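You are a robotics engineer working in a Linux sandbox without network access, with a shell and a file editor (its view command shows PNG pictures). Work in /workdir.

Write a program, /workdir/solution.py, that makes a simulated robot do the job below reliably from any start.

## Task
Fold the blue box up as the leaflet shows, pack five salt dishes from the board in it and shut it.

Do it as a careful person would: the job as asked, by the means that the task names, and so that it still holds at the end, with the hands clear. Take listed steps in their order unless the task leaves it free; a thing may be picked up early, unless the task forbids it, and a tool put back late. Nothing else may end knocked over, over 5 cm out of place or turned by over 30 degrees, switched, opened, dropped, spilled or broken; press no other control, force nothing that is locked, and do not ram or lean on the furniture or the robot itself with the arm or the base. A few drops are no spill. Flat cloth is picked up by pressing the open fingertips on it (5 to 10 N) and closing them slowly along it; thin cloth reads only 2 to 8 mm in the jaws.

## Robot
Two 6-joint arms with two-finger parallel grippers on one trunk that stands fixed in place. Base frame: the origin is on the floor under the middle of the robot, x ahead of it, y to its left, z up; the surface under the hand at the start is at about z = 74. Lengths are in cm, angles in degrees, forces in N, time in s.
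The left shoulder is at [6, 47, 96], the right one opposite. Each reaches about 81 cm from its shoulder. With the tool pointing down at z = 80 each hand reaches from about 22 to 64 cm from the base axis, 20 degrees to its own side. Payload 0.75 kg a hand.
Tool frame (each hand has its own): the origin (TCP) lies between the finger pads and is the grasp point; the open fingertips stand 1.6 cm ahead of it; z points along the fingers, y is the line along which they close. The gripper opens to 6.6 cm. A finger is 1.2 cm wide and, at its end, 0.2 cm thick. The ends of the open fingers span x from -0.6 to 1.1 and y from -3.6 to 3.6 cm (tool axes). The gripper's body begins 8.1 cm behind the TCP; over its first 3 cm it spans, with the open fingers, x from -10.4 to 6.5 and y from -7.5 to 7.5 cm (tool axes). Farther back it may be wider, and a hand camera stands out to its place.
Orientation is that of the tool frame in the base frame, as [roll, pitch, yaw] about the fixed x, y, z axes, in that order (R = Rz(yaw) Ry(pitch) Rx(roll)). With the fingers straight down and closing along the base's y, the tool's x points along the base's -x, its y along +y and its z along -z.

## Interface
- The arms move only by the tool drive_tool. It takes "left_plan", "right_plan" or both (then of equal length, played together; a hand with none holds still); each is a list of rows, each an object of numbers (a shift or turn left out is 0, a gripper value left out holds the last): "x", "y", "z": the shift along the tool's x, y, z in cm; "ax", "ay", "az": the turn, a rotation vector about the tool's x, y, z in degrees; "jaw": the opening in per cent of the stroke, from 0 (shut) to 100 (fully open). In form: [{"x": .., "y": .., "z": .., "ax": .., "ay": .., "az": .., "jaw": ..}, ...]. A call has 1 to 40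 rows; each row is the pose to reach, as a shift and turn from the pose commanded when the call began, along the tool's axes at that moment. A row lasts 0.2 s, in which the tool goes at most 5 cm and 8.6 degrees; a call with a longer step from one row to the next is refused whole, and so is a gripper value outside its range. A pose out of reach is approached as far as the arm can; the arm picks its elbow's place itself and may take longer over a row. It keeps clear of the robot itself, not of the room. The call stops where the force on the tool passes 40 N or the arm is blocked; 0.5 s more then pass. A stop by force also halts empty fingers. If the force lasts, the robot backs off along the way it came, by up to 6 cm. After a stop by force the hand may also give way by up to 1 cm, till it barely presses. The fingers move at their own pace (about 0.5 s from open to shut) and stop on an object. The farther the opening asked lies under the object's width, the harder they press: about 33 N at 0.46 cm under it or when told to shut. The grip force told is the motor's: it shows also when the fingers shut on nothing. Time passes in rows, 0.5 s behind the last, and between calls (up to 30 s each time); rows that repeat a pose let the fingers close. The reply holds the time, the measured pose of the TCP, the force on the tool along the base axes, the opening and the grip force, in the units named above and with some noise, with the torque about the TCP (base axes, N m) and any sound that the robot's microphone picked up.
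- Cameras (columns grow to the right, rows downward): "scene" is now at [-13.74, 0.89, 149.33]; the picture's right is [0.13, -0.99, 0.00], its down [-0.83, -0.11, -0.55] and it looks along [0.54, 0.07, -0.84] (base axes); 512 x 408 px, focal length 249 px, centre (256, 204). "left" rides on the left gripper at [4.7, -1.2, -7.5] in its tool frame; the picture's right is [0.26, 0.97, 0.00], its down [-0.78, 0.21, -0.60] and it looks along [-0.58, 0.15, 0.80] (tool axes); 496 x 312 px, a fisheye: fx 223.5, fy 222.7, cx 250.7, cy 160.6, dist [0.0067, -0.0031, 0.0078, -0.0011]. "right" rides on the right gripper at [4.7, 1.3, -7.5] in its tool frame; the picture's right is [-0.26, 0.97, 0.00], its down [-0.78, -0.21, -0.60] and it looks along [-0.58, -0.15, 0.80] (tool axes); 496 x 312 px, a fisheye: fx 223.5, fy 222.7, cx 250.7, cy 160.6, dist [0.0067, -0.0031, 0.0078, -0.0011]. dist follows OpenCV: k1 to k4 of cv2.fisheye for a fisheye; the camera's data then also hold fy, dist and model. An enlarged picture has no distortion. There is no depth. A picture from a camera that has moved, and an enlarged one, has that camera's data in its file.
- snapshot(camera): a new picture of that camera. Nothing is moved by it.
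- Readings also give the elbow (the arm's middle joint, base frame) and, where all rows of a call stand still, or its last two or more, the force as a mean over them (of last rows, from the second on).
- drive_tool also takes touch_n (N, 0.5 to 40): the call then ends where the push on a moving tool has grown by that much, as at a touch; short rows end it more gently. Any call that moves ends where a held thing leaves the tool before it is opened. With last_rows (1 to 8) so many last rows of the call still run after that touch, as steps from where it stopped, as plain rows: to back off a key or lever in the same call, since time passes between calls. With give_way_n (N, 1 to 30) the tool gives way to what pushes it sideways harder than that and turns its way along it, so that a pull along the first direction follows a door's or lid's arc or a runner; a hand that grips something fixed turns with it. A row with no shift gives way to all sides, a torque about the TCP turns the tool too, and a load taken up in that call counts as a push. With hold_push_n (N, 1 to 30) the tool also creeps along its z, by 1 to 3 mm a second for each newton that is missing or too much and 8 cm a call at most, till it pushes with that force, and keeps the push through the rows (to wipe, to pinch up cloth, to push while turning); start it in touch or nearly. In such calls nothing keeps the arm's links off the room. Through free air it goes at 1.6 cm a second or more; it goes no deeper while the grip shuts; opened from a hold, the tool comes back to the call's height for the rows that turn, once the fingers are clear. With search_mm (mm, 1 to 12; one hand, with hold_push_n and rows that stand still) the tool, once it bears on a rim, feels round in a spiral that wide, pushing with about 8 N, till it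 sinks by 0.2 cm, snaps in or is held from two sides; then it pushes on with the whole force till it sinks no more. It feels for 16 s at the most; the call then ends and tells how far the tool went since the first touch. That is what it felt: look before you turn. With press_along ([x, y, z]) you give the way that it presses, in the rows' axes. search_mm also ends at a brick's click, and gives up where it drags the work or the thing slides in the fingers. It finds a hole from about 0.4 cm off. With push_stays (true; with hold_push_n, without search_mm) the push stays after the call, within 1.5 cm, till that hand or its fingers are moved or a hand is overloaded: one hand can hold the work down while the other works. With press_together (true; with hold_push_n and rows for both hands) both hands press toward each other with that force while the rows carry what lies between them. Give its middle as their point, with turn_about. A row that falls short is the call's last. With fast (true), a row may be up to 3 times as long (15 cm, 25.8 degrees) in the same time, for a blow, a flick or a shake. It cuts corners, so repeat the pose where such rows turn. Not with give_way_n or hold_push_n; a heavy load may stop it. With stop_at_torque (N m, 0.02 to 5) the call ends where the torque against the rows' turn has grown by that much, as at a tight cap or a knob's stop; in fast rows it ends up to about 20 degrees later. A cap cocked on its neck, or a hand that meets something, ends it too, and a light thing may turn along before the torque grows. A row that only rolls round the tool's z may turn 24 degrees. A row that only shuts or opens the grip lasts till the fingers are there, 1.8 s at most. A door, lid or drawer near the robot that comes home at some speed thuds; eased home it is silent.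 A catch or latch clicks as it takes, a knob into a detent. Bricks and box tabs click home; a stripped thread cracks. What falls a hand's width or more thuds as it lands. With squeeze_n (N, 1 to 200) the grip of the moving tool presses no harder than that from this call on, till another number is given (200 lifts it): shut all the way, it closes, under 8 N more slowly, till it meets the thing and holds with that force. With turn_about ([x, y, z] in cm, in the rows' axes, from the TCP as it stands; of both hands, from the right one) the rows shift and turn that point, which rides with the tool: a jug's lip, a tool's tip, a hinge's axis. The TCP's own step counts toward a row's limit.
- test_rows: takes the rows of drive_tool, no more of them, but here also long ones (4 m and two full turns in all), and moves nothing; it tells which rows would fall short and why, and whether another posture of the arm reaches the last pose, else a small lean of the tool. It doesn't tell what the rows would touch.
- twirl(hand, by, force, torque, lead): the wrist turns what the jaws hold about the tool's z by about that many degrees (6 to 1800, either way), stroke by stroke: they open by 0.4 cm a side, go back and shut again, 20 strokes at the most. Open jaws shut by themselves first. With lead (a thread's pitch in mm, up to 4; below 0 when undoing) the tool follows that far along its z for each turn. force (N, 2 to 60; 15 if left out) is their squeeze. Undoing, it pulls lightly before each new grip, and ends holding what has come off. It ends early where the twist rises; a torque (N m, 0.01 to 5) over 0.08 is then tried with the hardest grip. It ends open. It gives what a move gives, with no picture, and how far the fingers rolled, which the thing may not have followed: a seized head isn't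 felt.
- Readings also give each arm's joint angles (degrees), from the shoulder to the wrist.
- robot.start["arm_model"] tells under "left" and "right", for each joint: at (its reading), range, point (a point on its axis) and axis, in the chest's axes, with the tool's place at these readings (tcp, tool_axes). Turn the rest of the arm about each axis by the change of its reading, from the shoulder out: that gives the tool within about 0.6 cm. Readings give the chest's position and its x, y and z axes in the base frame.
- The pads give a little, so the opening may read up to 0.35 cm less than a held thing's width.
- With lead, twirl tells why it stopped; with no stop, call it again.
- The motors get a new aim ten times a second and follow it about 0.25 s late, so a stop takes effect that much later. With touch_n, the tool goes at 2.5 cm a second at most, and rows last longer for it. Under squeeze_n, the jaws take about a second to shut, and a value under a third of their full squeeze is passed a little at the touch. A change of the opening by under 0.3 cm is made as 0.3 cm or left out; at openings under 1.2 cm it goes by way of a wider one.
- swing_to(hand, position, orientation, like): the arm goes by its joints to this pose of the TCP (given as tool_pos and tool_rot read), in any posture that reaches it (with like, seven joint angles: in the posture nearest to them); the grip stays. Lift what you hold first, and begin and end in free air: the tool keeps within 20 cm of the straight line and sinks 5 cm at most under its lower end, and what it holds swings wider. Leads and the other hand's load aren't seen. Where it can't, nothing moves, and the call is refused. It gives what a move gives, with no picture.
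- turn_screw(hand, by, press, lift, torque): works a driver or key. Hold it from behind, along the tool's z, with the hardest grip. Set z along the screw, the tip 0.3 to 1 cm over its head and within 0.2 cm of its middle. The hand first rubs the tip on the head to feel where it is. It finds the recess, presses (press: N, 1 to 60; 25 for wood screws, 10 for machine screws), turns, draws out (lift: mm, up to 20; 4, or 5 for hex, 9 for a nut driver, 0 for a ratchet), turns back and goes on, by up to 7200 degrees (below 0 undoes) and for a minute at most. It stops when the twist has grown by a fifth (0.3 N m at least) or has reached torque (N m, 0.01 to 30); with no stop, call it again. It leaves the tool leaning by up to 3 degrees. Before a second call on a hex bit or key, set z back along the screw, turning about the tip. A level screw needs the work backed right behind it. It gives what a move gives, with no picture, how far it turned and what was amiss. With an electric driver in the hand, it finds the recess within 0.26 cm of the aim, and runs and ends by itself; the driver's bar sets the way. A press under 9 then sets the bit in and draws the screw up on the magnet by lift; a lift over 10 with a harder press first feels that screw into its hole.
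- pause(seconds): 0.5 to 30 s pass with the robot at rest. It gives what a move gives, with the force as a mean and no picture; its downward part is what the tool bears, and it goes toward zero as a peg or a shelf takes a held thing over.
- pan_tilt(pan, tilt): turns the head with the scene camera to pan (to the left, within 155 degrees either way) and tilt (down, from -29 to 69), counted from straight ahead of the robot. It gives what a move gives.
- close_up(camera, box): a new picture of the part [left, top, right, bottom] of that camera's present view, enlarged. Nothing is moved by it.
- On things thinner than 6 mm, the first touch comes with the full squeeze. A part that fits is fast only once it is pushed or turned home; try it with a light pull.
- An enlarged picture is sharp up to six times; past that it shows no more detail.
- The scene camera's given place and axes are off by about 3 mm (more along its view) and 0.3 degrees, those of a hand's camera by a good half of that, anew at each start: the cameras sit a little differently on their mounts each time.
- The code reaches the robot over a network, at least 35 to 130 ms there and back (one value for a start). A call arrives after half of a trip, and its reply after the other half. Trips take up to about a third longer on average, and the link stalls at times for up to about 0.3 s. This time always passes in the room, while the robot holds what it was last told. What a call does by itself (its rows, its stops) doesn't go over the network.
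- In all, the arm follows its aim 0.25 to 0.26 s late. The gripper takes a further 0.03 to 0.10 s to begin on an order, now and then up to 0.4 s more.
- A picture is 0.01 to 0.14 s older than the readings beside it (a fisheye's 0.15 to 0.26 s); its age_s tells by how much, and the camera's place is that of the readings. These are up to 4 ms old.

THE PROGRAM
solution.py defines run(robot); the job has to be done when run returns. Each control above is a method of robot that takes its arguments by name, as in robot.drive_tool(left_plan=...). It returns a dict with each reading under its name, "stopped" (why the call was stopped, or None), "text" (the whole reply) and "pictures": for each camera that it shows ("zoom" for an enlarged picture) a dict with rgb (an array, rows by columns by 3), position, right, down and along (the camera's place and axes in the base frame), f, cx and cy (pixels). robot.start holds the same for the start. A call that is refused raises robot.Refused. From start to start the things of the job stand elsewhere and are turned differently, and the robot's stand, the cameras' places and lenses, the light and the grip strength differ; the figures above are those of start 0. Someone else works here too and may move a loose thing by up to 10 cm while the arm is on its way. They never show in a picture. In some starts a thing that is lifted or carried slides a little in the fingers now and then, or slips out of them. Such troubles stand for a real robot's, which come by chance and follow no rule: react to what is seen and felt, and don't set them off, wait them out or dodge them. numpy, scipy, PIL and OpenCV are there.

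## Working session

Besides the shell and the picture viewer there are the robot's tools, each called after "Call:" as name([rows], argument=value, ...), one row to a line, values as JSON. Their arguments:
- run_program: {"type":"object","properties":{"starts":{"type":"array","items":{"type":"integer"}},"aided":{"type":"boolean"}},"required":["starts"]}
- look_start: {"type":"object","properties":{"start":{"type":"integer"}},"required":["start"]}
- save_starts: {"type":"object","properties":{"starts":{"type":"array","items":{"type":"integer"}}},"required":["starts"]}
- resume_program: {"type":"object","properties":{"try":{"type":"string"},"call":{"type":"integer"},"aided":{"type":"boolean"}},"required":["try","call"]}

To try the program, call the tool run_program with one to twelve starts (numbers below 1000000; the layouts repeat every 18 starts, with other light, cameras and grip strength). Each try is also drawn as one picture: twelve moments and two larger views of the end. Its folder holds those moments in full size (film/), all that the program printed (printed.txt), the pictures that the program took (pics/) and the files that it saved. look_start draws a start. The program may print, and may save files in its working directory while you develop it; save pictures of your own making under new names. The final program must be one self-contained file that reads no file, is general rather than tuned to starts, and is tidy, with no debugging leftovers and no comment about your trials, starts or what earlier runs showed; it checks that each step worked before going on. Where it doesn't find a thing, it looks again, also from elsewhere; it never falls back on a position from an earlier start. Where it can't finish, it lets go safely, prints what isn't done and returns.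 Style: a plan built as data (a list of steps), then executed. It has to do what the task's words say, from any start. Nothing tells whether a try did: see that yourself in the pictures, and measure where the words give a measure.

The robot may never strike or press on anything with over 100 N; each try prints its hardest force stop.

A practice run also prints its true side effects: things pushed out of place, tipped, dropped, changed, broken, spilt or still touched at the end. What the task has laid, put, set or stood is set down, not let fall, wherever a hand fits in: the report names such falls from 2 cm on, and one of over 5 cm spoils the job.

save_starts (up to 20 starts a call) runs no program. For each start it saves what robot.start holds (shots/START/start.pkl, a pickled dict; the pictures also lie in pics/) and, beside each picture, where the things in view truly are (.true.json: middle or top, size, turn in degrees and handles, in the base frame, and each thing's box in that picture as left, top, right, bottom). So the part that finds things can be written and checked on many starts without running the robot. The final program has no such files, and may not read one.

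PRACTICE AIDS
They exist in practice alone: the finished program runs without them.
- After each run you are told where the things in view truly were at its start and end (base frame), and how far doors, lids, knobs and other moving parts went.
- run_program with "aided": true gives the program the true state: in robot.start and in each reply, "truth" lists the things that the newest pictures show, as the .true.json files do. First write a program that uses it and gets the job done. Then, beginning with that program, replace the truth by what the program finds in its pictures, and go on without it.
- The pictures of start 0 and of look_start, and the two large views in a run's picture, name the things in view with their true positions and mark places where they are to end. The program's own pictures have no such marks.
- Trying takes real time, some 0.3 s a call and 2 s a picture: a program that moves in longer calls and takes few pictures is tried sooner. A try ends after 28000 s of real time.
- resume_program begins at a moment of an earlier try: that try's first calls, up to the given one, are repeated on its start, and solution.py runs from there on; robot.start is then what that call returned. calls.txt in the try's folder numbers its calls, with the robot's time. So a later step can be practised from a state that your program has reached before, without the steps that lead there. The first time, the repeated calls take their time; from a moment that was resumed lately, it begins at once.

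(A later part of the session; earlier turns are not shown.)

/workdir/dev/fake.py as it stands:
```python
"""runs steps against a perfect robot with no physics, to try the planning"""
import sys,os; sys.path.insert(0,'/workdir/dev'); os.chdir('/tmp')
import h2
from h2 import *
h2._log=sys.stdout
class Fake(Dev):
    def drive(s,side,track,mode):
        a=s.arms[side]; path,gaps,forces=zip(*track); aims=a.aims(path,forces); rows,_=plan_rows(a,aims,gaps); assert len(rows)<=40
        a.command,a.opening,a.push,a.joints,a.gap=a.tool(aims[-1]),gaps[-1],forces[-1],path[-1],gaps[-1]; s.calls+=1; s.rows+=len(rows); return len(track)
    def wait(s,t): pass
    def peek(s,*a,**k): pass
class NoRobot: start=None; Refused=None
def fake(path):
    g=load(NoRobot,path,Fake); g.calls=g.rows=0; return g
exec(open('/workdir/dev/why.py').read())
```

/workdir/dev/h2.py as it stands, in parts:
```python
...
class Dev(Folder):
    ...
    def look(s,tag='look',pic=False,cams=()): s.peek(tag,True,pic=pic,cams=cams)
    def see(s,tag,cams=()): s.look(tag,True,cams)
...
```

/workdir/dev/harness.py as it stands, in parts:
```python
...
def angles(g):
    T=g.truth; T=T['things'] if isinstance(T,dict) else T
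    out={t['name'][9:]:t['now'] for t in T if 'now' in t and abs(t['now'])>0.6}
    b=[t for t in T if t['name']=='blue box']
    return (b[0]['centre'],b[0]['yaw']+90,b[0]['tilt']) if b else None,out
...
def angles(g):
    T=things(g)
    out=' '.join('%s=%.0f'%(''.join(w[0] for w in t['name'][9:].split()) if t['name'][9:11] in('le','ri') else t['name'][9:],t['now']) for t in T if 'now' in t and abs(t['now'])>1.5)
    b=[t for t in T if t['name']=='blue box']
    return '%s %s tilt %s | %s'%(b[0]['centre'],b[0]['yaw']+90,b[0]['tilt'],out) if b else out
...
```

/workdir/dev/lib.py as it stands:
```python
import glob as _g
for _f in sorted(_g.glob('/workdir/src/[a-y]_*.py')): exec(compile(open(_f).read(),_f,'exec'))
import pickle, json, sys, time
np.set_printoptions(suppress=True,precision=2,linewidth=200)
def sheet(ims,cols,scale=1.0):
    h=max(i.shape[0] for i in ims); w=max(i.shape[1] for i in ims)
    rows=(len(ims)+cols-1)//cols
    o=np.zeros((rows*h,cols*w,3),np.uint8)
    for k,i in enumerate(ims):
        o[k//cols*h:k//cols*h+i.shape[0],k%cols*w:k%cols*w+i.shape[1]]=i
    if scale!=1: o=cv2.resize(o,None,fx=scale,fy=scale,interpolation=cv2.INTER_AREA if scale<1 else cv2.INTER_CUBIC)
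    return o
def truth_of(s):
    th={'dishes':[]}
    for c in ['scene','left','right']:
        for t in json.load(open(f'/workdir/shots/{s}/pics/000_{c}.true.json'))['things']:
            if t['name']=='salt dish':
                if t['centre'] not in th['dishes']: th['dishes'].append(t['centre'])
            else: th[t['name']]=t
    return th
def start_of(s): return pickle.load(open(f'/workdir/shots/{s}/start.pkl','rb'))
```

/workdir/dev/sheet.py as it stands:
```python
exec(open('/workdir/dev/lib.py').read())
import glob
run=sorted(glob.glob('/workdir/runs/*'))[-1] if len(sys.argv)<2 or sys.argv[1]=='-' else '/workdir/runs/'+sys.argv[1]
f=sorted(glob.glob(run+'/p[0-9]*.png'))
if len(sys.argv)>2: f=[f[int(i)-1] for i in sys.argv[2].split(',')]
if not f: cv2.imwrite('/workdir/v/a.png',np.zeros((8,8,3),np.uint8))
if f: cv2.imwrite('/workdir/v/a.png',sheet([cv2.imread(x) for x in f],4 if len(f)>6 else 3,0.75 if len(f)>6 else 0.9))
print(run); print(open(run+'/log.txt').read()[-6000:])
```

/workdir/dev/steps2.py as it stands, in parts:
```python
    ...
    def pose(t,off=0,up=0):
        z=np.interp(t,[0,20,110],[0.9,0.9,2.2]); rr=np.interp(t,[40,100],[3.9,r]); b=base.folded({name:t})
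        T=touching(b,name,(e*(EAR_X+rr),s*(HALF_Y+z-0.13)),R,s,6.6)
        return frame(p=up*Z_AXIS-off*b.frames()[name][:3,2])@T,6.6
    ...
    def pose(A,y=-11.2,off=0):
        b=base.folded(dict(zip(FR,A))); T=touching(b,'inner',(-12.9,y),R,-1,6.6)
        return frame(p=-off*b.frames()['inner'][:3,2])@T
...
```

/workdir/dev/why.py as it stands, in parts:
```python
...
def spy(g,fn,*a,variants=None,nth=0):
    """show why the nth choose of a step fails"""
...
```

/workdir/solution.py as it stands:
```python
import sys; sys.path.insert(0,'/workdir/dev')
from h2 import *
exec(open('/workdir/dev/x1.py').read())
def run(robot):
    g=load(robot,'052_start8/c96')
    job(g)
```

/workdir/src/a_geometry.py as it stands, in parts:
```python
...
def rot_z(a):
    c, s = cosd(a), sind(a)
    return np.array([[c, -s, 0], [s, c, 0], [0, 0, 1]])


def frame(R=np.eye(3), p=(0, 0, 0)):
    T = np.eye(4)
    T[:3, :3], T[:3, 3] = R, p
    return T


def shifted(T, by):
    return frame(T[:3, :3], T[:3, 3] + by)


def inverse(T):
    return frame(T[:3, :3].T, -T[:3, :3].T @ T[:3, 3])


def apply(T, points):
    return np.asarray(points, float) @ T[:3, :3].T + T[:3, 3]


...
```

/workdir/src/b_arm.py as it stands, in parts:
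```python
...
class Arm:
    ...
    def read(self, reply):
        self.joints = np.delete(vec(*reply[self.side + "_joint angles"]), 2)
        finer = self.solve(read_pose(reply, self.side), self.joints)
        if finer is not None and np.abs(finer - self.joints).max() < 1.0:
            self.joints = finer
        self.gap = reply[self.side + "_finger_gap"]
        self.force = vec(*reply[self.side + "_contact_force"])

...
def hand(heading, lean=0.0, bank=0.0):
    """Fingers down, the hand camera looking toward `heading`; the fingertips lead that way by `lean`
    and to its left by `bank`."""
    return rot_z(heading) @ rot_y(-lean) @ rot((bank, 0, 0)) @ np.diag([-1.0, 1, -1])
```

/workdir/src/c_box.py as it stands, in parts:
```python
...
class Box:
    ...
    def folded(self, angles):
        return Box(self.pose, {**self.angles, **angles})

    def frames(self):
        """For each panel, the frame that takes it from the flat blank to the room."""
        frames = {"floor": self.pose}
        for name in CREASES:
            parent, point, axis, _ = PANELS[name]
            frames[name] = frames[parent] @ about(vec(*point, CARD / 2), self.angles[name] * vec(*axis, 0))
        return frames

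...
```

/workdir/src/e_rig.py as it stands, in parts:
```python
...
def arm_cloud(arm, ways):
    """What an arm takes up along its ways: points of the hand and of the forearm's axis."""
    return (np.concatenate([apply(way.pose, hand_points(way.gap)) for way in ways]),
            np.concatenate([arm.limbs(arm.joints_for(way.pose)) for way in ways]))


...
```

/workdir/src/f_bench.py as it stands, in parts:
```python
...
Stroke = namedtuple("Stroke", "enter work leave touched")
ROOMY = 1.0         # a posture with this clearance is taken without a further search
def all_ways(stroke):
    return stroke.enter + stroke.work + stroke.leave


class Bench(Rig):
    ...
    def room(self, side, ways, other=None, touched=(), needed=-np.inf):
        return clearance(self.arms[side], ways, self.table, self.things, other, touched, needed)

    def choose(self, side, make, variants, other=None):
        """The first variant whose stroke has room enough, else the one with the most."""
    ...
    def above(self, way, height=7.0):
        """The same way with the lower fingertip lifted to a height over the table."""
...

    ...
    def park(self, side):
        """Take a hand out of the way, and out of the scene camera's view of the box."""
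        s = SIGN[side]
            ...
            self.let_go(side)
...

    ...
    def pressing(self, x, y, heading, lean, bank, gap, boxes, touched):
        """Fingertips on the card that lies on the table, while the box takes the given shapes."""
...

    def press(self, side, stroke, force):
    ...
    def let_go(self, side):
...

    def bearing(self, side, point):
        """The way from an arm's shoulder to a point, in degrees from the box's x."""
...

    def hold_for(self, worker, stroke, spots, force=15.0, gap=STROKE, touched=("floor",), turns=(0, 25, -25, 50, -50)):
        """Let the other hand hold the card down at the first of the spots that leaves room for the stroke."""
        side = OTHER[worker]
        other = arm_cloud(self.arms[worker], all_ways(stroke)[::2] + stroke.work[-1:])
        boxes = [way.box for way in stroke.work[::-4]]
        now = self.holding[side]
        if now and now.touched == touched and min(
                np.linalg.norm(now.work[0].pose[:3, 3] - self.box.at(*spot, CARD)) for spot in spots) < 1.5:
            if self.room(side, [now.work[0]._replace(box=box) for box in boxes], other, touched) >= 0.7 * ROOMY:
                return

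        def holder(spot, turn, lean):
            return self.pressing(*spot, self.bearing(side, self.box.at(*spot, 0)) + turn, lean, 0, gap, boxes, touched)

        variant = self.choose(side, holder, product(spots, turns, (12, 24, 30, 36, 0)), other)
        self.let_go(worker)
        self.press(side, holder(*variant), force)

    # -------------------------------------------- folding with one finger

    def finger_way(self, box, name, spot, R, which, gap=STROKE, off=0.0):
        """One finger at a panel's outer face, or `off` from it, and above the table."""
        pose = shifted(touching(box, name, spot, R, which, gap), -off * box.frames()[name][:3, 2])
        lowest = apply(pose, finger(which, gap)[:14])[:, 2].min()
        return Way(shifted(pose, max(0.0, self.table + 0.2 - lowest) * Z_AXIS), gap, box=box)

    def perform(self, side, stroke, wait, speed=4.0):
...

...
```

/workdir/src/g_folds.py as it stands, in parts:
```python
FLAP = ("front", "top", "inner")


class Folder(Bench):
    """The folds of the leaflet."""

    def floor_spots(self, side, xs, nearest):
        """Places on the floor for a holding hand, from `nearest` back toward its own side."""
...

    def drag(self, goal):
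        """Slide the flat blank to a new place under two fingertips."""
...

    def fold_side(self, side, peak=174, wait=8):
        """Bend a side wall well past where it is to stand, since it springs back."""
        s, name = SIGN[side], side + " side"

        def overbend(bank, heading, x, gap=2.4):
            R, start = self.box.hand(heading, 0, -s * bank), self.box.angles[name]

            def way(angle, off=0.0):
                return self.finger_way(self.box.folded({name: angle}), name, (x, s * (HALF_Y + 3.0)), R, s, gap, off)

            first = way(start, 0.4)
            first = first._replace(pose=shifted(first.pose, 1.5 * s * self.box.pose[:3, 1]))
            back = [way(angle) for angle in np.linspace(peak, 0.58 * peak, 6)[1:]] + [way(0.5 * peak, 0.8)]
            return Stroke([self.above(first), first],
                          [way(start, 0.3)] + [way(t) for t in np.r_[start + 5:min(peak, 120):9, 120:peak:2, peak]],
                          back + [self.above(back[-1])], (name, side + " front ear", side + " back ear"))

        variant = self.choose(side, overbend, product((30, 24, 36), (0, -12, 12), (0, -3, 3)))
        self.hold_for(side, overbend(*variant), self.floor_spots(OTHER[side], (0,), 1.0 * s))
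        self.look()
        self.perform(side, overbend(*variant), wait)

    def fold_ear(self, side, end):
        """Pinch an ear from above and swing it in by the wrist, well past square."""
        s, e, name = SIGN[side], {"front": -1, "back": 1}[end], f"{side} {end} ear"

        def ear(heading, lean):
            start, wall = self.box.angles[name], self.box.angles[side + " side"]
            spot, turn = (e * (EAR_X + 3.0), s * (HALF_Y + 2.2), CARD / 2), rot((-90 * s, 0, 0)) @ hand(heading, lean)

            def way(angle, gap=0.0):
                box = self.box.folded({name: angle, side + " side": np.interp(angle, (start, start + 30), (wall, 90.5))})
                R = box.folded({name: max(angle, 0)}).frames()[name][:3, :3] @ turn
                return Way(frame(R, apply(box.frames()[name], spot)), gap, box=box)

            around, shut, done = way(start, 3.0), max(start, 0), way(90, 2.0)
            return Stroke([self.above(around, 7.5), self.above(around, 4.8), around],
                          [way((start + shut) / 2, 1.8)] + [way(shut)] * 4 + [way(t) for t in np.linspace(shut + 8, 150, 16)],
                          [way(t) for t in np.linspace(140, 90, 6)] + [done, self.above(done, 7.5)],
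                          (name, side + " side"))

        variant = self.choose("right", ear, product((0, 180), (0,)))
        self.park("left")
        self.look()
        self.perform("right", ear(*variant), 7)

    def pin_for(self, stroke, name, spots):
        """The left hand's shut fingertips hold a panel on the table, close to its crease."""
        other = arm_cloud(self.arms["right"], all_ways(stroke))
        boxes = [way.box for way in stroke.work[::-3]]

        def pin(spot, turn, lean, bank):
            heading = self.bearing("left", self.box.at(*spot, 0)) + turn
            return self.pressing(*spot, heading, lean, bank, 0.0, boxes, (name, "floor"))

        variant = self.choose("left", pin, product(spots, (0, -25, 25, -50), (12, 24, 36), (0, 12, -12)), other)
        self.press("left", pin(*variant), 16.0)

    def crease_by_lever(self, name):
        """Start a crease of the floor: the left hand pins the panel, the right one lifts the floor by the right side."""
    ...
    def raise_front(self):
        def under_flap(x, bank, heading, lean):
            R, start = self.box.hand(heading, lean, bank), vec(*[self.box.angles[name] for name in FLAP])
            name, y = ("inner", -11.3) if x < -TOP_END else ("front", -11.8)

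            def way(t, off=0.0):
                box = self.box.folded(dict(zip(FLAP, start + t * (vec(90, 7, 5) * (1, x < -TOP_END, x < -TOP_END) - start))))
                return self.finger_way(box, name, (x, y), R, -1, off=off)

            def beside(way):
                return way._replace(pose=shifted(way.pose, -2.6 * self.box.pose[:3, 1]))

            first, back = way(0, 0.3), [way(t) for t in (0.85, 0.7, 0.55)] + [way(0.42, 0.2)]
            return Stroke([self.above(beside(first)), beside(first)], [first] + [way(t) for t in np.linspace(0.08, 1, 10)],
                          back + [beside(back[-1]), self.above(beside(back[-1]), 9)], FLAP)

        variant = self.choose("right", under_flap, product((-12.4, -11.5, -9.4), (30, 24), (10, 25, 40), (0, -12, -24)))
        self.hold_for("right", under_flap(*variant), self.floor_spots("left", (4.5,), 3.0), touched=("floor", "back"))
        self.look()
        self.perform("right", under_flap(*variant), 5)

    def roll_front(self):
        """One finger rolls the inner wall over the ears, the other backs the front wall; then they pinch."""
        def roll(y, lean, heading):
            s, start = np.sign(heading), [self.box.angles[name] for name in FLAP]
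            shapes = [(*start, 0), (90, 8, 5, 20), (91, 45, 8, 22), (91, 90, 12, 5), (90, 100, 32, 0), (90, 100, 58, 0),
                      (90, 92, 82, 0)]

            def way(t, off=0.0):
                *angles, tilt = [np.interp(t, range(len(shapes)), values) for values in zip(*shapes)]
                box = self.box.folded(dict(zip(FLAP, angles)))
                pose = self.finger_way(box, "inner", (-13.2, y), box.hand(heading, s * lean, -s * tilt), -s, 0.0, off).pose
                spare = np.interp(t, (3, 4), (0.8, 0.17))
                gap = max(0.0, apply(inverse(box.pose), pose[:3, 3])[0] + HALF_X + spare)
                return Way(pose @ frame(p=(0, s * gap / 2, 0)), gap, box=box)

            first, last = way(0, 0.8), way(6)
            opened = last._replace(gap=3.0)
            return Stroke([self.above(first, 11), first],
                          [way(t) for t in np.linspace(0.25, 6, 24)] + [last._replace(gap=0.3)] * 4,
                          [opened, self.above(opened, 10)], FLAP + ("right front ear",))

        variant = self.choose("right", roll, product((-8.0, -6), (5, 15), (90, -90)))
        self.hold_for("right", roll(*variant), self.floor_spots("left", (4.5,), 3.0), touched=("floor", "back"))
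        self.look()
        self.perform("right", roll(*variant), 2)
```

View /workdir/v/a.png

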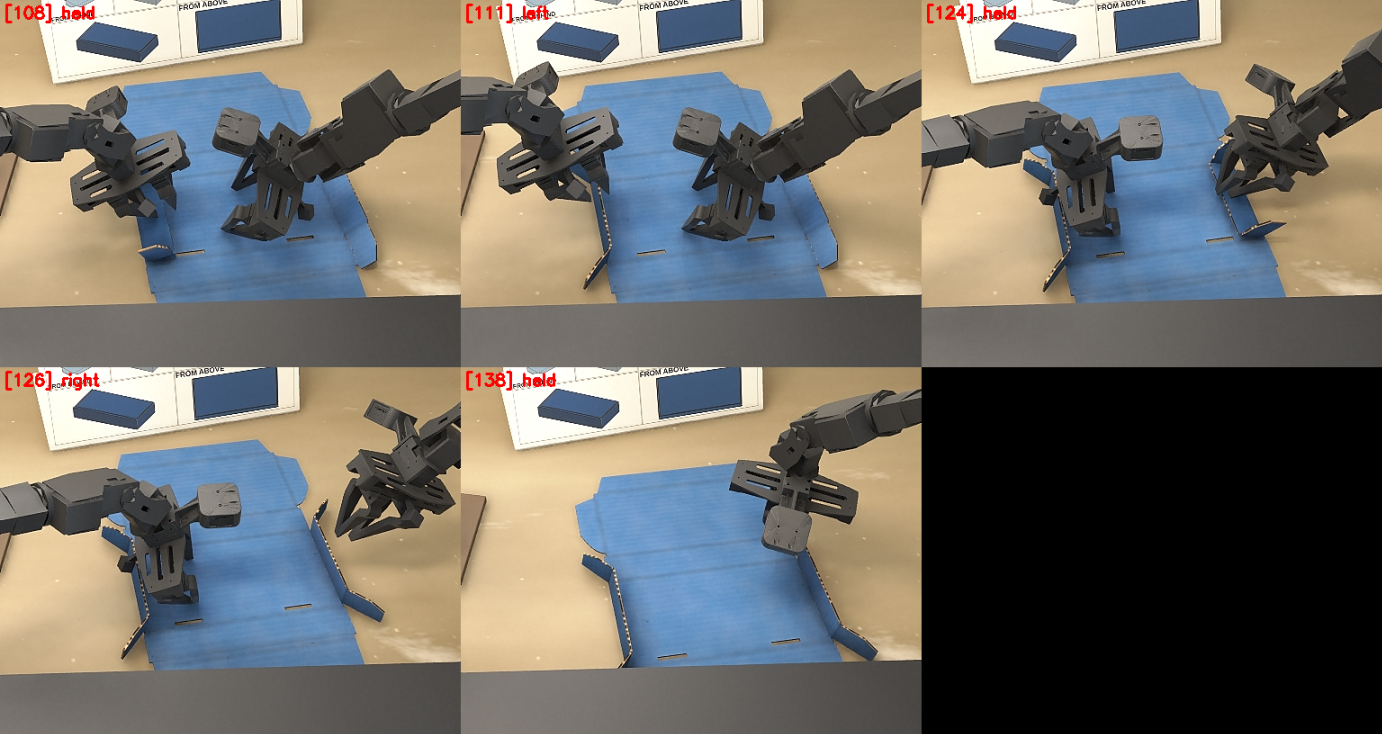

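```bash
cd /workdir; python3 - <<'E'
s=open('src/g_folds.py').read()
a=s.index('    def fold_ear'); b=s.index('    def pin_for')
s=s[:a]+'''    def fold_ear(self, side, end):
        """Pinch an ear from above and swing it in by the wrist, well past square."""
        s, e, name = SIGN[side], {"front": -1, "back": 1}[end], f"{side} {end} ear"

        def ear(skew, heading):
            start, wall = self.box.angles[name], self.box.angles[side + " side"]
            spot, turn = (e * (EAR_X + 2.8), s * (HALF_Y + 2.2), CARD / 2), rot((-90 * s, 0, 0)) @ hand(heading)

            def way(angle, gap=0.0):
                box = self.box.folded({name: angle, side + " side": np.interp(angle, (0, 30), (wall, 90.5))})
                R = box.folded({name: max(angle, start + skew)}).frames()[name][:3, :3] @ turn
                return Way(frame(R, apply(box.frames()[name], spot)), gap, box=box)

            around, shut, done = way(start, 3.0), start + skew, way(90, 2.0)
            return Stroke([self.above(around, 7.5), self.above(around, 4.8), around],
                          [way(start + skew / 2, 1.8)] + [way(shut)] * 4 + [way(t) for t in np.r_[shut + 8:150:9, 150]],
                          [way(t) for t in np.linspace(140, 90, 6)] + [done, self.above(done, 7.5)],
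                          (name, side + " side"))

        variant = self.choose("right", ear, product((0, 20, 40), (0, 180)))
        spots, panels = {"front": ([(16, 10), (16, 14), (14.5, 14)], ("lid", "left wing")),
                         "back": ([(-10.5, 9), (-10.5, 11.5), (-9, 12)], FLAP)}[end]
        if side == "right":
            spots, panels = self.floor_spots("left", (0,), 3.0), ()
        self.hold_for("right", ear(*variant), spots, panels)
        self.look()
        self.perform("right", ear(*variant), 7)

'''+s[b:]
s=s.replace('self.floor_spots("left", (4.5,), 3.0), touched=("floor", "back"))','self.floor_spots("left", (4.5,), 3.0), ("back",))').replace('peak=174','peak=171')
open('src/g_folds.py','w').write(s)
s=open('src/f_bench.py').read()
a=s.index('    def hold_for'); b=s.index('    # -------------------------------------------- folding with')
s=s[:a]+'''    def hold_for(self, worker, stroke, spots, panels=(), force=15.0):
        """Let the other hand hold the card down at the first of the spots that leaves room for the stroke."""
        side, touched = OTHER[worker], ("floor", *panels)
        other = arm_cloud(self.arms[worker], all_ways(stroke)[::2] + stroke.work[-1:])
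        boxes = [way.box for way in stroke.work[::-4]]
        now = self.holding[side]
        if now and now.touched == touched and min(
                np.linalg.norm(now.work[0].pose[:3, 3] - self.box.at(*spot, CARD)) for spot in spots) < 1.5:
            if self.room(side, [now.work[0]._replace(box=box) for box in boxes], other, touched) >= 0.7 * ROOMY:
                return

        def holder(gap, spot, turn, lean):
            return self.pressing(*spot, self.bearing(side, self.box.at(*spot, 0)) + turn, lean, 0, gap, boxes, touched)

        variant = self.choose(side, holder, product((STROKE, 3.5), spots, (0, 25, -25, 50, -50), (12, 24, 30, 36, 0)), other)
        self.let_go(worker)
        self.press(side, holder(*variant), force)

'''+s[b:]
open('src/f_bench.py','w').write(s)
E
cat > dev/x1.py <<'E'
def job(g):
    for side in ('right','left'):
        for end in ('back','front'):
            g.fold_ear(side,end); g.box=g.box.folded({side+' '+end+' ear':87}); g.look('ear',cams=('right',))
    g.let_go('left')
    g.drag(frame(rot_z(5),(36.5,-18,g.table))); g.look('dragged')
    g.crease_by_lever('front'); g.box=g.box.folded({'front':21}); g.look('levered',cams=('right',))
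    g.raise_front(); g.box=g.box.folded({'front':48}); g.see('raised',('right',)); g.every=3
    g.roll_front(); g.see('rolled',('right',))
E
sed -i 's#052_start8/c96#056_start8/c126#' solution.py
time python3 -c "
exec(open('/workdir/dev/fake.py').read()); exec(open('/workdir/dev/x1.py').read())
g=fake('056_start8/c126'); job(g)"
```

```text
   right ear 1.5 [0 0]
   left holder 1.2 [  6.6   0.    6.  -25.   36. ]
   right ear 1.1 [ 20 180]
   right ear 1.5 [ 20 180]Traceback (most recent call last):
  File "<string>", line 3, in <module>
    g=fake('056_start8/c126'); job(g)
                               ~~~^^^
  File "<string>", line 4, in job
  File "/workdir/src/g_folds.py", line 111, in fold_ear
    self.hold_for("right", ear(*variant), spots, panels)
    ~~~~~~~~~~~~~^^^^^^^^^^^^^^^^^^^^^^^^^^^^^^^^^^^^^^^
  File "/workdir/src/f_bench.py", line 133, in hold_for
    variant = self.choose(side, holder, product((STROKE, 3.5), spots, (0, 25, -25, 50, -50), (12, 24, 30, 36, 0)), other)
  File "/workdir/src/f_bench.py", line 39, in choose
    raise Trouble(f"the {side} hand has no room for its work")
h2.Trouble: the left hand has no room for its work

real	0m1.719s
user	0m1.728s
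sys	0m0.107s
```

```bash
cd /workdir; python3 -c "
exec(open('/workdir/dev/fake.py').read())
g=fake('056_start8/c126'); spy(g,g.fold_ear,'left','back',variants=[(0,0),(0,180),(20,0),(40,0)])
g=fake('056_start8/c126'); spy(g,g.fold_ear,'left','back',variants=[(3.5,(-10.5,11.5),0,12),(3.5,(-10.5,11.5),0,24),(3.5,(-10.5,9),-25,24),(3.5,(-9,12),-25,24),(3.5,(-10.5,11.5),-25,12)],nth=1)
" | awk '/variant/{n=0} {n++; if(n<5) print}'
```

```text
variant (0, 0)
26 [ 50.  43.  79.   2.  58. 173.] {'ease': -0.5}
27 [ 51.  43.  79.   2.  58. 183.] {'ease': -4.1}
30 [  51.   43.   79.    2.   58. -172.] {'ease': 0.2}
variant (0, 180)
0 [ 49.  46.  62.   6.  69. 181.] {'ease': -3.4}
1 [ 49.  48.  63.   6.  66. 181.] {'ease': -3.3}
2 [ 49.  51.  64.   6.  63. 181.] {'ease': -3.2}
variant (20, 0)
24 [ 50.  43.  79.   2.  58. 175.] {'ease': -1.3}
25 [  51.   43.   79.    2.   58. -175.] {'ease': -1.1}
28 [  51.   43.   79.    2.   58. -172.] {'ease': 0.2}
variant (40, 0)
22 [ 51.  43.  79.   2.  58. 178.] {'ease': -2.1}
23 [  51.   43.   79.    2.   58. -173.] {'ease': -0.3}
26 [  51.   43.   79.    2.   58. -172.] {'ease': 0.2}
variant (3.5, (-10.5, 11.5), 0, 12)
0 [73. 46. 65. -1. 57. -1.] {'plate': 0.9, 'other': -0.2}
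1 [73. 51. 66. -1. 51. -1.] {'plate': -1.4, 'other': -0.3}
2 [73. 52. 66. -1. 50. -1.] {'plate': -1.4, 'other': -0.3}
variant (3.5, (-10.5, 11.5), 0, 24)
0 [73. 39. 81. -1. 36. -1.] {'plate': 0.6, 'other': 0.0}
1 [73. 45. 82. -1. 29. -1.] {'plate': -1.8, 'other': -0.2}
2 [73. 46. 82. -1. 28. -1.] {'plate': -2.4, 'other': -0.2, 'fing': 0.8}
variant (3.5, (-10.5, 9), -25, 24)
0 [ 70.  45.  69.  15.  46. -39.] {'other': -1.2}
1 [ 70.  50.  70.  17.  40. -42.] {'plate': -1.4, 'other': -1.1}
2 [ 70.  52.  70.  17.  39. -43.] {'plate': -1.8, 'other': -0.6}
variant (3.5, (-9, 12), -25, 24)
0 [ 68.  40.  79.  16.  41. -41.] {'other': -1.1}
1 [ 68.  46.  80.  19.  35. -45.] {'plate': -0.9, 'other': -1.1, 'fing': 0.7}
2 [ 68.  47.  80.  19.  34. -46.] {'plate': -1.0, 'other': -1.0, 'fing': 0.3}
variant (3.5, (-10.5, 11.5), -25, 12)
0 [ 72.  47.  63.   5.  60. -31.] {'other': -0.9}
1 [ 72.  52.  65.   6.  53. -32.] {'plate': -0.4, 'other': -1.1}
2 [ 72.  53.  65.   6.  52. -32.] {'plate': -1.4, 'other': -0.5}
```

```bash
cd /workdir; cat > dev/x1.py <<'E'
def job(g):
    g.hold_for=lambda *a,**k: g.park('left')
    g.every=3; g.focus=(4,-11,2); g.mag=6; g.watch=('right back ear',)
    g.fold_ear('right','back'); g.see('ear',cams=('right',))
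E
sed -i 's#056_start8/c126#056_start8/c129#' solution.py
python3 -c "
exec(open('/workdir/dev/fake.py').read()); exec(open('/workdir/dev/x1.py').read())
g=fake('056_start8/c129'); job(g)"
```

```text
   right ear 1.5 [0 0]
```

Call:
resume_program(try="056_start8", call=129, aided=true)

```text
start 8: the program crashed; ended at 234 s after 1 calls; force stops 0; side effects: none; picture: runs/057_start8/film.png
truly, at the start (base frame, cm): blue box middle [35.4, -13.8, 74.1], turned -86.0 degrees; salt dish middle [46.4, 22.6, 76.4], turned -100.0 degrees; blue box inside top [35.6, -13.8, 74.3], turned -86.0 degrees; salt dish middle [33.2, 17.3, 76.4], turned -100.0 degrees; salt dish middle [38.5, 24.0, 76.4], turned -100.0 degrees; salt dish middle [41.1, 15.8, 76.4], turned -100.0 degrees; salt dish middle [30.6, 25.5, 76.4], turned -100.0 degrees; board middle [37.8, 20.3, 74.6], turned -100.0 degrees; blue box left side middle [34.2, 1.3, 74.1], turned to 0.0 degrees (shut 90.0, open 0.0); blue box left back ear middle [42.3, 1.9, 74.1], turned to 0.0 degrees (shut 90.0, open 0.0); blue box left front ear middle [26.0, 0.6, 74.1], turned to 0.0 degrees (shut 90.0, open 0.0); blue box back wall middle [43.5, -13.1, 74.1], turned to -0.0 degrees (shut 90.0, open 0.0); blue box front wall middle [27.3, -14.4, 74.1], turned to -0.0 degrees (shut 90.0, open 0.0); blue box wall top middle [25.0, -14.6, 74.1], turned to -0.0 degrees (shut 90.0, open 0.0); blue box inner wall middle [22.8, -14.8, 74.1], turned to 0.0 degrees (shut 90.0, open 0.0); blue box left lid wing middle [50.3, 1.6, 74.1], turned to 0.0 degrees (shut 90.0, open 0.0)
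truly, at the end (base frame, cm): blue box middle [34.4, -18.6, 74.1], turned -83.0 degrees; salt dish middle [46.4, 22.6, 76.4], turned -100.0 degrees; blue box inside top [34.6, -18.6, 74.3], turned -83.0 degrees; salt dish middle [33.2, 17.3, 76.4], turned -100.0 degrees; salt dish middle [38.5, 24.0, 76.4], turned -100.0 degrees; salt dish middle [41.1, 15.8, 76.4], turned -100.0 degrees; salt dish middle [30.6, 25.5, 76.4], turned -100.0 degrees; blue box right side middle [36.0, -31.4, 76.1], turned to 95.9 degrees (shut 90.0, open 0.0); blue box right back ear middle [43.5, -32.1, 76.2], turned to -44.8 degrees (shut 90.0, open 0.0); blue box right front ear middle [28.7, -34.0, 76.3], turned to -44.8 degrees (shut 90.0, open 0.0); board middle [37.8, 20.3, 74.6], turned -100.0 degrees; blue box right lid wing middle [52.0, -30.7, 74.2], turned to 0.0 degrees (shut 90.0, open 0.0); blue box back wall middle [42.5, -17.6, 74.2], turned to 0.0 degrees (shut 90.0, open 0.0); blue box front wall middle [26.4, -19.6, 74.2], turned to 0.2 degrees (shut 90.0, open 0.0); blue box wall top middle [24.1, -19.8, 74.2], turned to -0.0 degrees (shut 90.0, open 0.0); blue box inner wall middle [21.9, -20.1, 74.2], turned to -0.0 degrees (shut 90.0, open 0.0)
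truly, parts that move: blue box left side turns from 90 (shut) to 0 (open) degrees: 0 at the start, 0 to 160.4 on the way, 95.4 at the end; blue box left back ear turns from 90 (shut) to 0 (open) degrees: 0 at the start, -78.2 to 0.9 on the way, -44.3 at the end; blue box left front ear turns from 90 (shut) to 0 (open) degrees: 0 at the start, -78.3 to 0.3 on the way, -44.3 at the end; blue box back wall turns from 90 (shut) to 0 (open) degrees: -0 at the start, -0 to 0.2 on the way, 0 at the end; blue box front wall turns from 90 (shut) to 0 (open) degrees: -0 at the start, -0 to 0.2 on the way, 0.2 at the end; blue box wall top turns from 90 (shut) to 0 (open) degrees: -0 at the start, -0 to -0 on the way, -0 at the end; blue box inner wall turns from 90 (shut) to 0 (open) degrees: 0 at the start, 0 to 0 on the way, -0 at the end; blue box left lid wing turns from 90 (shut) to 0 (open) degrees: 0 at the start, 0 to 1.5 on the way, 1.4 at the end
Traceback (most recent call last):
  File "solution.py", line 6, in run
    job(g)
    ~~~^^^
  File "<string>", line 4, in job
  File "/workdir/src/g_folds.py", line 112, in fold_ear
    self.look()
    ~~~~~~~~~^^
  File "/workdir/dev/h2.py", line 51, in look
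    def look(s,tag='look',pic=False,cams=()): s.peek(tag,True,pic=pic,cams=cams)
                                              ~~~~~~^^^^^^^^^^^^^^^^^^^^^^^^^^^^
  File "/workdir/dev/h2.py", line 50, in peek
    s.save()
    ~~~~~~^^
  File "/workdir/dev/h2.py", line 24, in save
    d={k:v for k,v in s.__dict__.items() if k!='robot'}; pickle.dump((d,s.robot.n),open((name or 'c%d'%s.robot.n)+'.pkl','wb'))
                                                         ~~~~~~~~~~~^^^^^^^^^^^^^^^^^^^^^^^^^^^^^^^^^^^^^^^^^^^^^^^^^^^^^^^^^^^
AttributeError: Can't get local object 'job.<locals>.<lambda>'
```

```bash
cd /workdir; python3 dev/sheet.py
```

```text
/workdir/runs/057_start8
   right ear 1.5 [0 0]
[130] look [34.4, -18.6] 7 tilt 0 | rs=96 rfe=-45 rbe=-45
```

```bash
cd /workdir; sed -i "s/if k!='robot'}/if k not in ('robot','every','every_out','watch','focus','mag','extra') and not callable(v)}/" dev/h2.py
```

```text
(no output)
```

Call:
resume_program(try="056_start8", call=129, aided=true)

```text
start 8: the program ran to its end; ended at 269 s after 26 calls; force stops 0; side effects: none; picture: runs/058_start8/film.png
truly, at the start (base frame, cm): blue box middle [35.4, -13.8, 74.1], turned -86.0 degrees; salt dish middle [46.4, 22.6, 76.4], turned -100.0 degrees; blue box inside top [35.6, -13.8, 74.3], turned -86.0 degrees; salt dish middle [33.2, 17.3, 76.4], turned -100.0 degrees; salt dish middle [38.5, 24.0, 76.4], turned -100.0 degrees; salt dish middle [41.1, 15.8, 76.4], turned -100.0 degrees; salt dish middle [30.6, 25.5, 76.4], turned -100.0 degrees; board middle [37.8, 20.3, 74.6], turned -100.0 degrees; blue box left side middle [34.2, 1.3, 74.1], turned to 0.0 degrees (shut 90.0, open 0.0); blue box left back ear middle [42.3,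 1.9, 74.1], turned to 0.0 degrees (shut 90.0, open 0.0); blue box left front ear middle [26.0, 0.6, 74.1], turned to 0.0 degrees (shut 90.0, open 0.0); blue box back wall middle [43.5, -13.1, 74.1], turned to -0.0 degrees (shut 90.0, open 0.0); blue box front wall middle [27.3, -14.4, 74.1], turned to -0.0 degrees (shut 90.0, open 0.0); blue box wall top middle [25.0, -14.6, 74.1], turned to -0.0 degrees (shut 90.0, open 0.0); blue box inner wall middle [22.8, -14.8, 74.1], turned to 0.0 degrees (shut 90.0, open 0.0); blue box left lid wing middle [50.3, 1.6, 74.1], turned to 0.0 degrees (shut 90.0, open 0.0)
truly, at the end (base frame, cm): blue box middle [33.3, -19.8, 74.2], turned -79.0 degrees; salt dish middle [46.4, 22.6, 76.4], turned -100.0 degrees; blue box inside top [33.5, -19.8, 74.3], turned -79.0 degrees; salt dish middle [33.2, 17.3, 76.4], turned -100.0 degrees; salt dish middle [38.5, 24.0, 76.4], turned -100.0 degrees; salt dish middle [41.1, 15.8, 76.4], turned -100.0 degrees; salt dish middle [30.6, 25.5, 76.4], turned -100.0 degrees; blue box right back ear middle [41.6, -29.3, 76.0], turned to 78.3 degrees (shut 90.0, open 0.0); blue box right side middle [35.8, -32.6, 76.1], turned to 91.9 degrees (shut 90.0, open 0.0); blue box back wall middle [41.3, -18.2, 74.2], turned to 0.0 degrees (shut 90.0, open 0.0); blue box right lid wing middle [51.7, -30.6, 74.2], turned to 0.0 degrees (shut 90.0, open 0.0); blue box right front ear middle [28.8, -35.8, 76.1], turned to -44.7 degrees (shut 90.0, open 0.0); blue box lid middle [48.8, -16.8, 74.2], turned to -0.1 degrees (shut 90.0, open 0.0); board middle [37.8, 20.3, 74.6], turned -100.0 degrees; blue box front wall middle [25.3, -21.4, 74.2], turned to 0.2 degrees (shut 90.0, open 0.0); blue box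 wall top middle [23.1, -21.8, 74.2], turned to -0.0 degrees (shut 90.0, open 0.0)
truly, parts that move: blue box left side turns from 90 (shut) to 0 (open) degrees: 0 at the start, 0 to 0 on the way, 0 at the end; blue box left back ear turns from 90 (shut) to 0 (open) degrees: 0 at the start, 0 to 0 on the way, 0 at the end; blue box left front ear turns from 90 (shut) to 0 (open) degrees: 0 at the start, 0 to 0 on the way, 0 at the end; blue box back wall turns from 90 (shut) to 0 (open) degrees: -0 at the start, -0 to 2.2 on the way, 0 at the end; blue box front wall turns from 90 (shut) to 0 (open) degrees: -0 at the start, -0 to 0.2 on the way, 0.2 at the end; blue box wall top turns from 90 (shut) to 0 (open) degrees: -0 at the start, -0 to -0 on the way, -0 at the end; blue box inner wall turns from 90 (shut) to 0 (open) degrees: 0 at the start, 0 to 0 on the way, -0 at the end; blue box left lid wing turns from 90 (shut) to 0 (open) degrees: 0 at the start, 0 to 0 on the way, 0 at the end
```

```bash
cd /workdir; python3 dev/sheet.py
```

```text
/workdir/runs/058_start8
   right ear 1.5 [0 0]
[130] look [34.4, -18.6] 7 tilt 0 | rs=96 rfe=-45 rbe=-45
[135] [-45.] [34.4, -18.5] 7 tilt 0 |  tip [  8.18 -14.92   3.01] F [ 9.  5. -2.] gap 0.21
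[137] [-37.] [34.4, -18.5] 7 tilt 0 | rs=94 rbe=-36 tip [  8.47 -14.67   2.88] F [-13.  -7.  10.] gap 0.19
[139] [-10.] [34.4, -18.5] 7 tilt 1 | rbe=-10 tip [  9.03 -13.41   2.78] F [-8. -4. 10.] gap 0.21
[141] [17.] [33.5, -19.4] 10 tilt 2 | rbe=14 tip [  8.58 -12.4    2.64] F [11.  5. -1.] gap 0.19
[143] [44.] [32.3, -20.6] 17 tilt 2 | rbe=33 tip [  8.12 -11.37   2.64] F [14.  6. -0.] gap 0.21
[145] [71.] [31.8, -21.2] 20 tilt 2 | rbe=55 tip [  7.08 -10.64   2.62] F [12.  2.  2.] gap 0.21
[147] [98.] [31.9, -21.2] 20 tilt 1 | rbe=81 tip [  5.68 -10.46   2.59] F [13.  6.  5.] gap 0.21
[149] [125.] [31.8, -21.5] 22 tilt 0 | rbe=107 tip [  4.41 -10.95   2.57] F [12.  7.  6.] gap 0.23
[151] [150.] [31.8, -21.5] 22 tilt 0 | rbe=131 tip [  3.52 -11.79   2.53] F [9. 5. 7.] gap 0.23
[155] ear [33.3, -19.8] 11 tilt 0 | rbe=78
```

```bash
cd /workdir; python3 - <<'E'
s=open('src/g_folds.py').read()
a=s.index('    def fold_ear'); b=s.index('    def pin_for')
s=s[:a]+'''    def fold_ear(self, side, end):
        """Pinch an ear from above and swing it in by the wrist, well past square."""
        s, e, name = SIGN[side], {"front": -1, "back": 1}[end], f"{side} {end} ear"

        def ear(peak, heading):
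            start, wall = self.box.angles[name], self.box.angles[side + " side"]
            spot, turn = (e * (EAR_X + 2.8), s * (HALF_Y + 2.0), CARD / 2), rot((-90 * s, 0, 0)) @ hand(heading)

            def way(angle, gap=0.0):
                share = np.interp(angle - max(start, 0), (0, 30), (0, 1)) * (gap == 0)
                box = self.box.folded({name: angle, side + " side": wall + share * (90.5 - wall)})
                panel = box.frames()[name]
                return Way(frame(panel[:3, :3] @ turn, apply(panel, spot)), gap, -3.0 * share * Z_AXIS, box)

            around, done = way(start, 3.0), way(settled(peak), 2.0)
            return Stroke([self.above(around, 7.5), self.above(around, 4.8), around],
                          [way(start)] * 3 + [way(t) for t in np.r_[start + 6:peak:7, peak]],
                          [way(t) for t in np.linspace(peak, settled(peak), 7)[1:]] + [done, self.above(done, 7.5)],
                          (name, side + " side"))

        variant = self.choose("right", ear, product((152, 125, 100), (0, 180)))
        if side == "right":
            self.hold_for("right", ear(*variant), self.floor_spots("left", (0,), 3.0))
        else:
            self.park("left")
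        self.look()
        self.perform("right", ear(*variant), 7)

'''+s[b:]
s=s.replace('''FLAP = ("front", "top", "inner")
''','''FLAP = ("front", "top", "inner")


def settled(held):
    """The angle to which a crease springs back after it was held for some seconds."""
    return 0.635 * held - 7
''')
open('src/g_folds.py','w').write(s)
E
cat > dev/x1.py <<'E'
def job(g):
    for side in ('right','left'):
        for end in ('back','front'):
            for k in range(3):
                g.fold_ear(side,end); g.box=g.box.folded({side+' '+end+' ear':87}); g.look('ear',cams=('right',))
                if g.box.angles[side+' '+end+' ear']>=82: break
    g.let_go('left')
    g.drag(frame(rot_z(5),(36.5,-17,g.table))); g.look('dragged')
    g.crease_by_lever('front'); g.box=g.box.folded({'front':21}); g.look('levered',cams=('right',))
    g.raise_front(); g.box=g.box.folded({'front':48}); g.see('raised',('right',)); g.every=3
    g.roll_front(); g.see('rolled',('right',))
E
sed -i 's#056_start8/c129#056_start8/c126#' solution.py
python3 -c "
exec(open('/workdir/dev/fake.py').read()); exec(open('/workdir/dev/x1.py').read())
g=fake('056_start8/c126'); job(g)"
```

```text
   right ear 1.5 [152   0]
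   left holder 1.2 [  6.6   0.    6.  -25.   36. ]
   right ear 1.5 [125   0]
   right ear 1.5 [100   0]
   right ear 0.6 [152   0]
   right slide 1.5 [0 0]
   right lever 1.5 [50 -5]
   left pin 0.5 [ -7.3   6.  -25.   12.   12. ]
   right under_flap 1.5 [-12.4  30.   10.  -12. ]
   left holder 1.5 [  6.6   4.5   6.  -25.   36. ]
   right roll 1.1 [-8.  5. 90.]
   left holder 0.7 [  6.6   4.5   9.  -25.   24. ]
```

Call:
resume_program(try="056_start8", call=126, aided=true)

```text
start 8: the program ran to its end; ended at 544 s after 148 calls; force stops 0; side effects: gift box is still touched; gift box back is still touched; picture: runs/059_start8/film.png
truly, at the start (base frame, cm): blue box middle [35.4, -13.8, 74.1], turned -86.0 degrees; salt dish middle [46.4, 22.6, 76.4], turned -100.0 degrees; blue box inside top [35.6, -13.8, 74.3], turned -86.0 degrees; salt dish middle [33.2, 17.3, 76.4], turned -100.0 degrees; salt dish middle [38.5, 24.0, 76.4], turned -100.0 degrees; salt dish middle [41.1, 15.8, 76.4], turned -100.0 degrees; salt dish middle [30.6, 25.5, 76.4], turned -100.0 degrees; board middle [37.8, 20.3, 74.6], turned -100.0 degrees; blue box left side middle [34.2, 1.3, 74.1], turned to 0.0 degrees (shut 90.0, open 0.0); blue box left back ear middle [42.3, 1.9, 74.1], turned to 0.0 degrees (shut 90.0, open 0.0); blue box left front ear middle [26.0, 0.6, 74.1], turned to 0.0 degrees (shut 90.0, open 0.0); blue box back wall middle [43.5, -13.1, 74.1], turned to -0.0 degrees (shut 90.0, open 0.0); blue box front wall middle [27.3, -14.4, 74.1], turned to -0.0 degrees (shut 90.0, open 0.0); blue box wall top middle [25.0, -14.6, 74.1], turned to -0.0 degrees (shut 90.0, open 0.0); blue box inner wall middle [22.8, -14.8, 74.1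], turned to 0.0 degrees (shut 90.0, open 0.0); blue box left lid wing middle [50.3, 1.6, 74.1], turned to 0.0 degrees (shut 90.0, open 0.0)
truly, at the end (base frame, cm): blue box middle [35.5, -16.6, 74.1], turned -88.0 degrees; salt dish middle [46.4, 22.6, 76.4], turned -100.0 degrees; blue box inside top [35.6, -16.6, 74.3], turned -88.0 degrees; salt dish middle [33.2, 17.3, 76.4], turned -100.0 degrees; salt dish middle [38.5, 24.0, 76.4], turned -100.0 degrees; salt dish middle [41.1, 15.8, 76.4], turned -100.0 degrees; salt dish middle [30.6, 25.5, 76.4], turned -100.0 degrees; blue box left back ear middle [41.1, -5.5, 76.1], turned to 84.3 degrees (shut 90.0, open 0.0); blue box left side middle [35.0, -3.5, 76.1], turned to 90.4 degrees (shut 90.0, open 0.0); blue box right front ear middle [30.0, -27.5, 76.1], turned to 88.7 degrees (shut 90.0, open 0.0); blue box back wall middle [43.6, -16.3, 74.1], turned to 0.0 degrees (shut 90.0, open 0.0); blue box inner wall middle [28.6, -16.8, 79.1], turned to 32.8 degrees (shut 90.0, open 0.0); blue box left front ear middle [29.1, -6.1, 76.1], turned to 87.1 degrees (shut 90.0, open 0.0); blue box wall top middle [27.0, -16.9, 77.5], turned to 56.4 degrees (shut 90.0, open 0.0); blue box right side middle [35.9, -29.7, 76.1], turned to 90.4 degrees (shut 90.0, open 0.0); blue box left lid wing middle [50.9, -1.9, 74.2], turned to 1.1 degrees (shut 90.0, open 0.0)
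truly, parts that move: blue box left side turns from 90 (shut) to 0 (open) degrees: 0 at the start, 0 to 160.4 on the way, 90.4 at the end; blue box left back ear turns from 90 (shut) to 0 (open) degrees: 0 at the start, -78.2 to 143.9 on the way, 84.3 at the end; blue box left front ear turns from 90 (shut) to 0 (open) degrees: 0 at the start, -78.3 to 143.1 on the way, 87.1 at the end; blue box back wall turns from 90 (shut) to 0 (open) degrees: -0 at the start, -0 to 0.3 on the way, 0 at the end; blue box front wall turns from 90 (shut) to 0 (open) degrees: -0 at the start, -0 to 91.4 on the way, 88.3 at the end; blue box wall top turns from 90 (shut) to 0 (open) degrees: -0 at the start, -0 to 98.4 on the way, 56.4 at the end; blue box inner wall turns from 90 (shut) to 0 (open) degrees: 0 at the start, 0 to 60 on the way, 32.8 at the end; blue box left lid wing turns from 90 (shut) to 0 (open) degrees: 0 at the start, 0 to 1.5 on the way, 1.1 at the end
```

```bash
cd /workdir; python3 dev/sheet.py
```

```text
/workdir/runs/059_start8
   right ear 1.5 [152   0]
   left holder 1.2 [  6.6   0.    6.  -25.   36. ]
[132] look [34.5, -18.7] 7 tilt 0 | ls=95 lfe=-44 lbe=-44 rs=96 rfe=-45 rbe=-45
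[139] held [34.5, -18.6] 7 tilt 0 | rs=92 rbe=153 tip [  3.08 -11.54   2.47] F [2. 6. 0.] gap 0.21
[142] ear [34.5, -18.6] 7 tilt 0 | rbe=94
   right ear 1.5 [125   0]
[143] look [34.5, -18.6] 7 tilt 0 | 
[150] held [34.4, -18.6] 7 tilt 0 | rfe=125 rbe=90 tip [ -4.27 -10.72   2.06] F [-6.  0.  8.] gap 0.21
[153] ear [34.4, -18.6] 7 tilt 0 | rfe=74
   right ear 1.5 [152 180]
[154] look [34.4, -18.6] 7 tilt 0 | 
[161] held [34.3, -18.6] 7 tilt 0 | rfe=149 tip [ -3.27 -11.67   2.12] F [-7. -3. 10.] gap 0.21
[164] ear [34.3, -18.6] 6 tilt 0 | rfe=89
   right ear 1.5 [100   0]
[167] look [34.1, -18.4] 6 tilt 0 | 
[174] held [33.2, -18.2] 3 tilt 0 | ls=90 lbe=97 tip [ 5.14 10.34  2.18] F [10. 10. -7.] gap 0.21
[177] ear [33.2, -18.3] 3 tilt 0 | lbe=55
   right ear 1.5 [152 180]
[178] look [33.2, -18.3] 3 tilt 0 | 
[185] held [31.6, -17.4] -5 tilt 0 | lbe=144 tip [ 3.35 11.85  2.03] F [-3. -6.  7.] gap 0.19
[188] ear [31.5, -17.5] -5 tilt 0 | lbe=84
   right ear 0.8 [152   0]
[189] look [31.5, -17.5] -5 tilt 0 | 
[197] held [33.5, -16.8] 4 tilt 0 | lfe=143 tip [-3.34 11.56  1.94] F [-4. -7.  5.] gap 0.19
[200] ear [33.4, -16.5] 3 tilt 0 | lfe=83
   right slide 1.5 [0 0]
[207] dragged [36.5, -17.5] 4 tilt 0 | 
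   right lever 1.5 [50 -5]
   left pin 0.5 [ -7.3   6.  -25.   12.   12. ]
[213] look [36.5, -17.4] 4 tilt 0 | 
[221] held [34.4, -17.7] 1 tilt 42 | front=42 tip [ -1.48 -13.39   7.4 ] F [ 11.   5. -11.] gap 0.21
[227] levered [36.4, -17.3] 4 tilt 0 | front=21
   right under_flap 1.5 [-12.4  30.   10.  -12. ]
   left holder 1.5 [  6.6   4.5   6.  -25.   36. ]
[232] look [36.4, -17.2] 4 tilt 0 | 
[238] held [36.1, -17.0] 3 tilt 0 | front=88 top=5 inner=3 lfe=89 tip [-8.02 -8.77  8.02] F [-12.  -5.   0.] gap 6.59
[241] raised [36.1, -17.0] 3 tilt 0 | front=48 lfe=85
   right roll 1.0 [-8.  5. 90.]
   left holder 0.5 [  6.6   4.5   9.  -25.   24. ]
[247] look [35.8, -16.6] 3 tilt 0 | 
[252] [80.  6.  4.] [35.8, -16.6] 3 tilt 0 | front=82 inner=3 lfe=89 tip [-7.26 -7.8   7.2 ] F [-1.  0. -8.] gap 0.00
[254] [90. 26.  6.] [35.9, -16.6] 3 tilt 0 | front=91 top=16 inner=12 lfe=99 rfe=99 tip [-5.77 -7.82  6.47] F [-13. -10.  11.] gap 2.27
[256] [91. 56.  9.] [36.1, -16.6] 4 tilt 0 | top=45 lfe=105 rfe=106 tip [-4.98 -7.82  5.15] F [-12.  -9.  10.] gap 3.59
[258] [91. 90. 12.] [36.2, -16.6] 4 tilt 0 | front=89 top=87 lfe=91 rfe=90 tip [-4.74 -7.78  3.75] F [-8. -6.  8.] gap 3.95
[260] [90. 98. 27.] [36.2, -16.6] 4 tilt 0 | front=87 top=98 inner=20 ls=90 tip [-4.64 -7.8   3.09] F [-9. -8. 15.] gap 3.07
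[262] [ 90. 100.  45.] [36.1, -16.6] 4 tilt 0 | inner=42 tip [-4.68 -7.79  2.34] F [ 9.  3. 17.] gap 2.44
[264] [90. 98. 64.] [36.1, -16.6] 4 tilt 0 | inner=58 tip [-4.87 -7.86  1.82] F [13.  5. 14.] gap 1.89
[266] [90. 92. 82.] [35.8, -16.7] 3 tilt 0 |  tip [-5.38 -7.78  1.8 ] F [18. 14. -5.] gap 1.81
[268] [90. 92. 82.] [35.7, -16.7] 3 tilt 0 |  tip [-5.4  -7.78  1.8 ] F [-5. -6. 17.] gap 1.78
[270] [90. 92. 82.] [35.7, -16.7] 3 tilt 0 |  tip [-5.4  -7.77  1.8 ] F [-2. -6. 21.] gap 1.78
[274] rolled [35.5, -16.6] 2 tilt 0 | top=56 inner=33 lfe=87
```

```bash
cd /workdir; python3 - <<'E'
s=open('src/g_folds.py').read()
a=s.index('            shapes = [(*start, 0)'); b=s.index('        variant = self.choose("right", roll')
s=s[:a]+'''            shapes = [(*start, 0, 2.7), (90, 8, 5, 20, 2.7), (91, 45, 8, 22, 2.7), (90, 80, 15, 5, 2.7), (90, 85, 40, 0, 2.7),
                      (90, 78, 70, 0, 2.5), (90, 70, 108, 0, 2.1)]

            def way(t, off=0.0):
                *angles, tilt, along = [np.interp(t, range(len(shapes)), values) for values in zip(*shapes)]
                box = self.box.folded(dict(zip(FLAP, angles)))
                R = box.hand(heading, s * lean, -s * tilt)
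                pose = self.finger_way(box, "inner", (-TOP_END - along, y), R, -s, 0.0, off).pose
                spare = np.interp(t, (3, 4), (0.8, 0.17))
                gap = max(0.0, apply(inverse(box.pose), pose[:3, 3])[0] + HALF_X + spare)
                return Way(pose @ frame(p=(0, s * gap / 2, 0)), gap, box=box)

            first, last = way(0, 0.8), way(6)
            home = Way(shifted(last.pose, -1.2 * Z_AXIS), 0.3, -15 * Z_AXIS, last.box)
            opened = Way(last.pose, 3.0, box=last.box)
            return Stroke([self.above(first, 11), first],
                          [way(t) for t in np.linspace(0.25, 6, 24)] + [last._replace(gap=0.3)] * 3 + [home] * 3,
                          [home._replace(gap=2.0, force=np.zeros(3)), opened, self.above(opened, 10)],
                          FLAP + ("right front ear",))

'''+s[b:]
open('src/g_folds.py','w').write(s)
E
cat > dev/x1.py <<'E'
def job(g):
    g.every=3; g.hold_for=lambda *a,**k:None; g.focus=(-4,0,2); g.mag=5
    g.roll_front(); g.see('rolled',('right',))
E
sed -i 's#056_start8/c126#059_start8/c247#' solution.py
python3 -c "
exec(open('/workdir/dev/fake.py').read()); exec(open('/workdir/dev/x1.py').read())
g=fake('059_start8/c247'); job(g)"
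```

```text
   right roll 1.0 [-8.  5. 90.]
```

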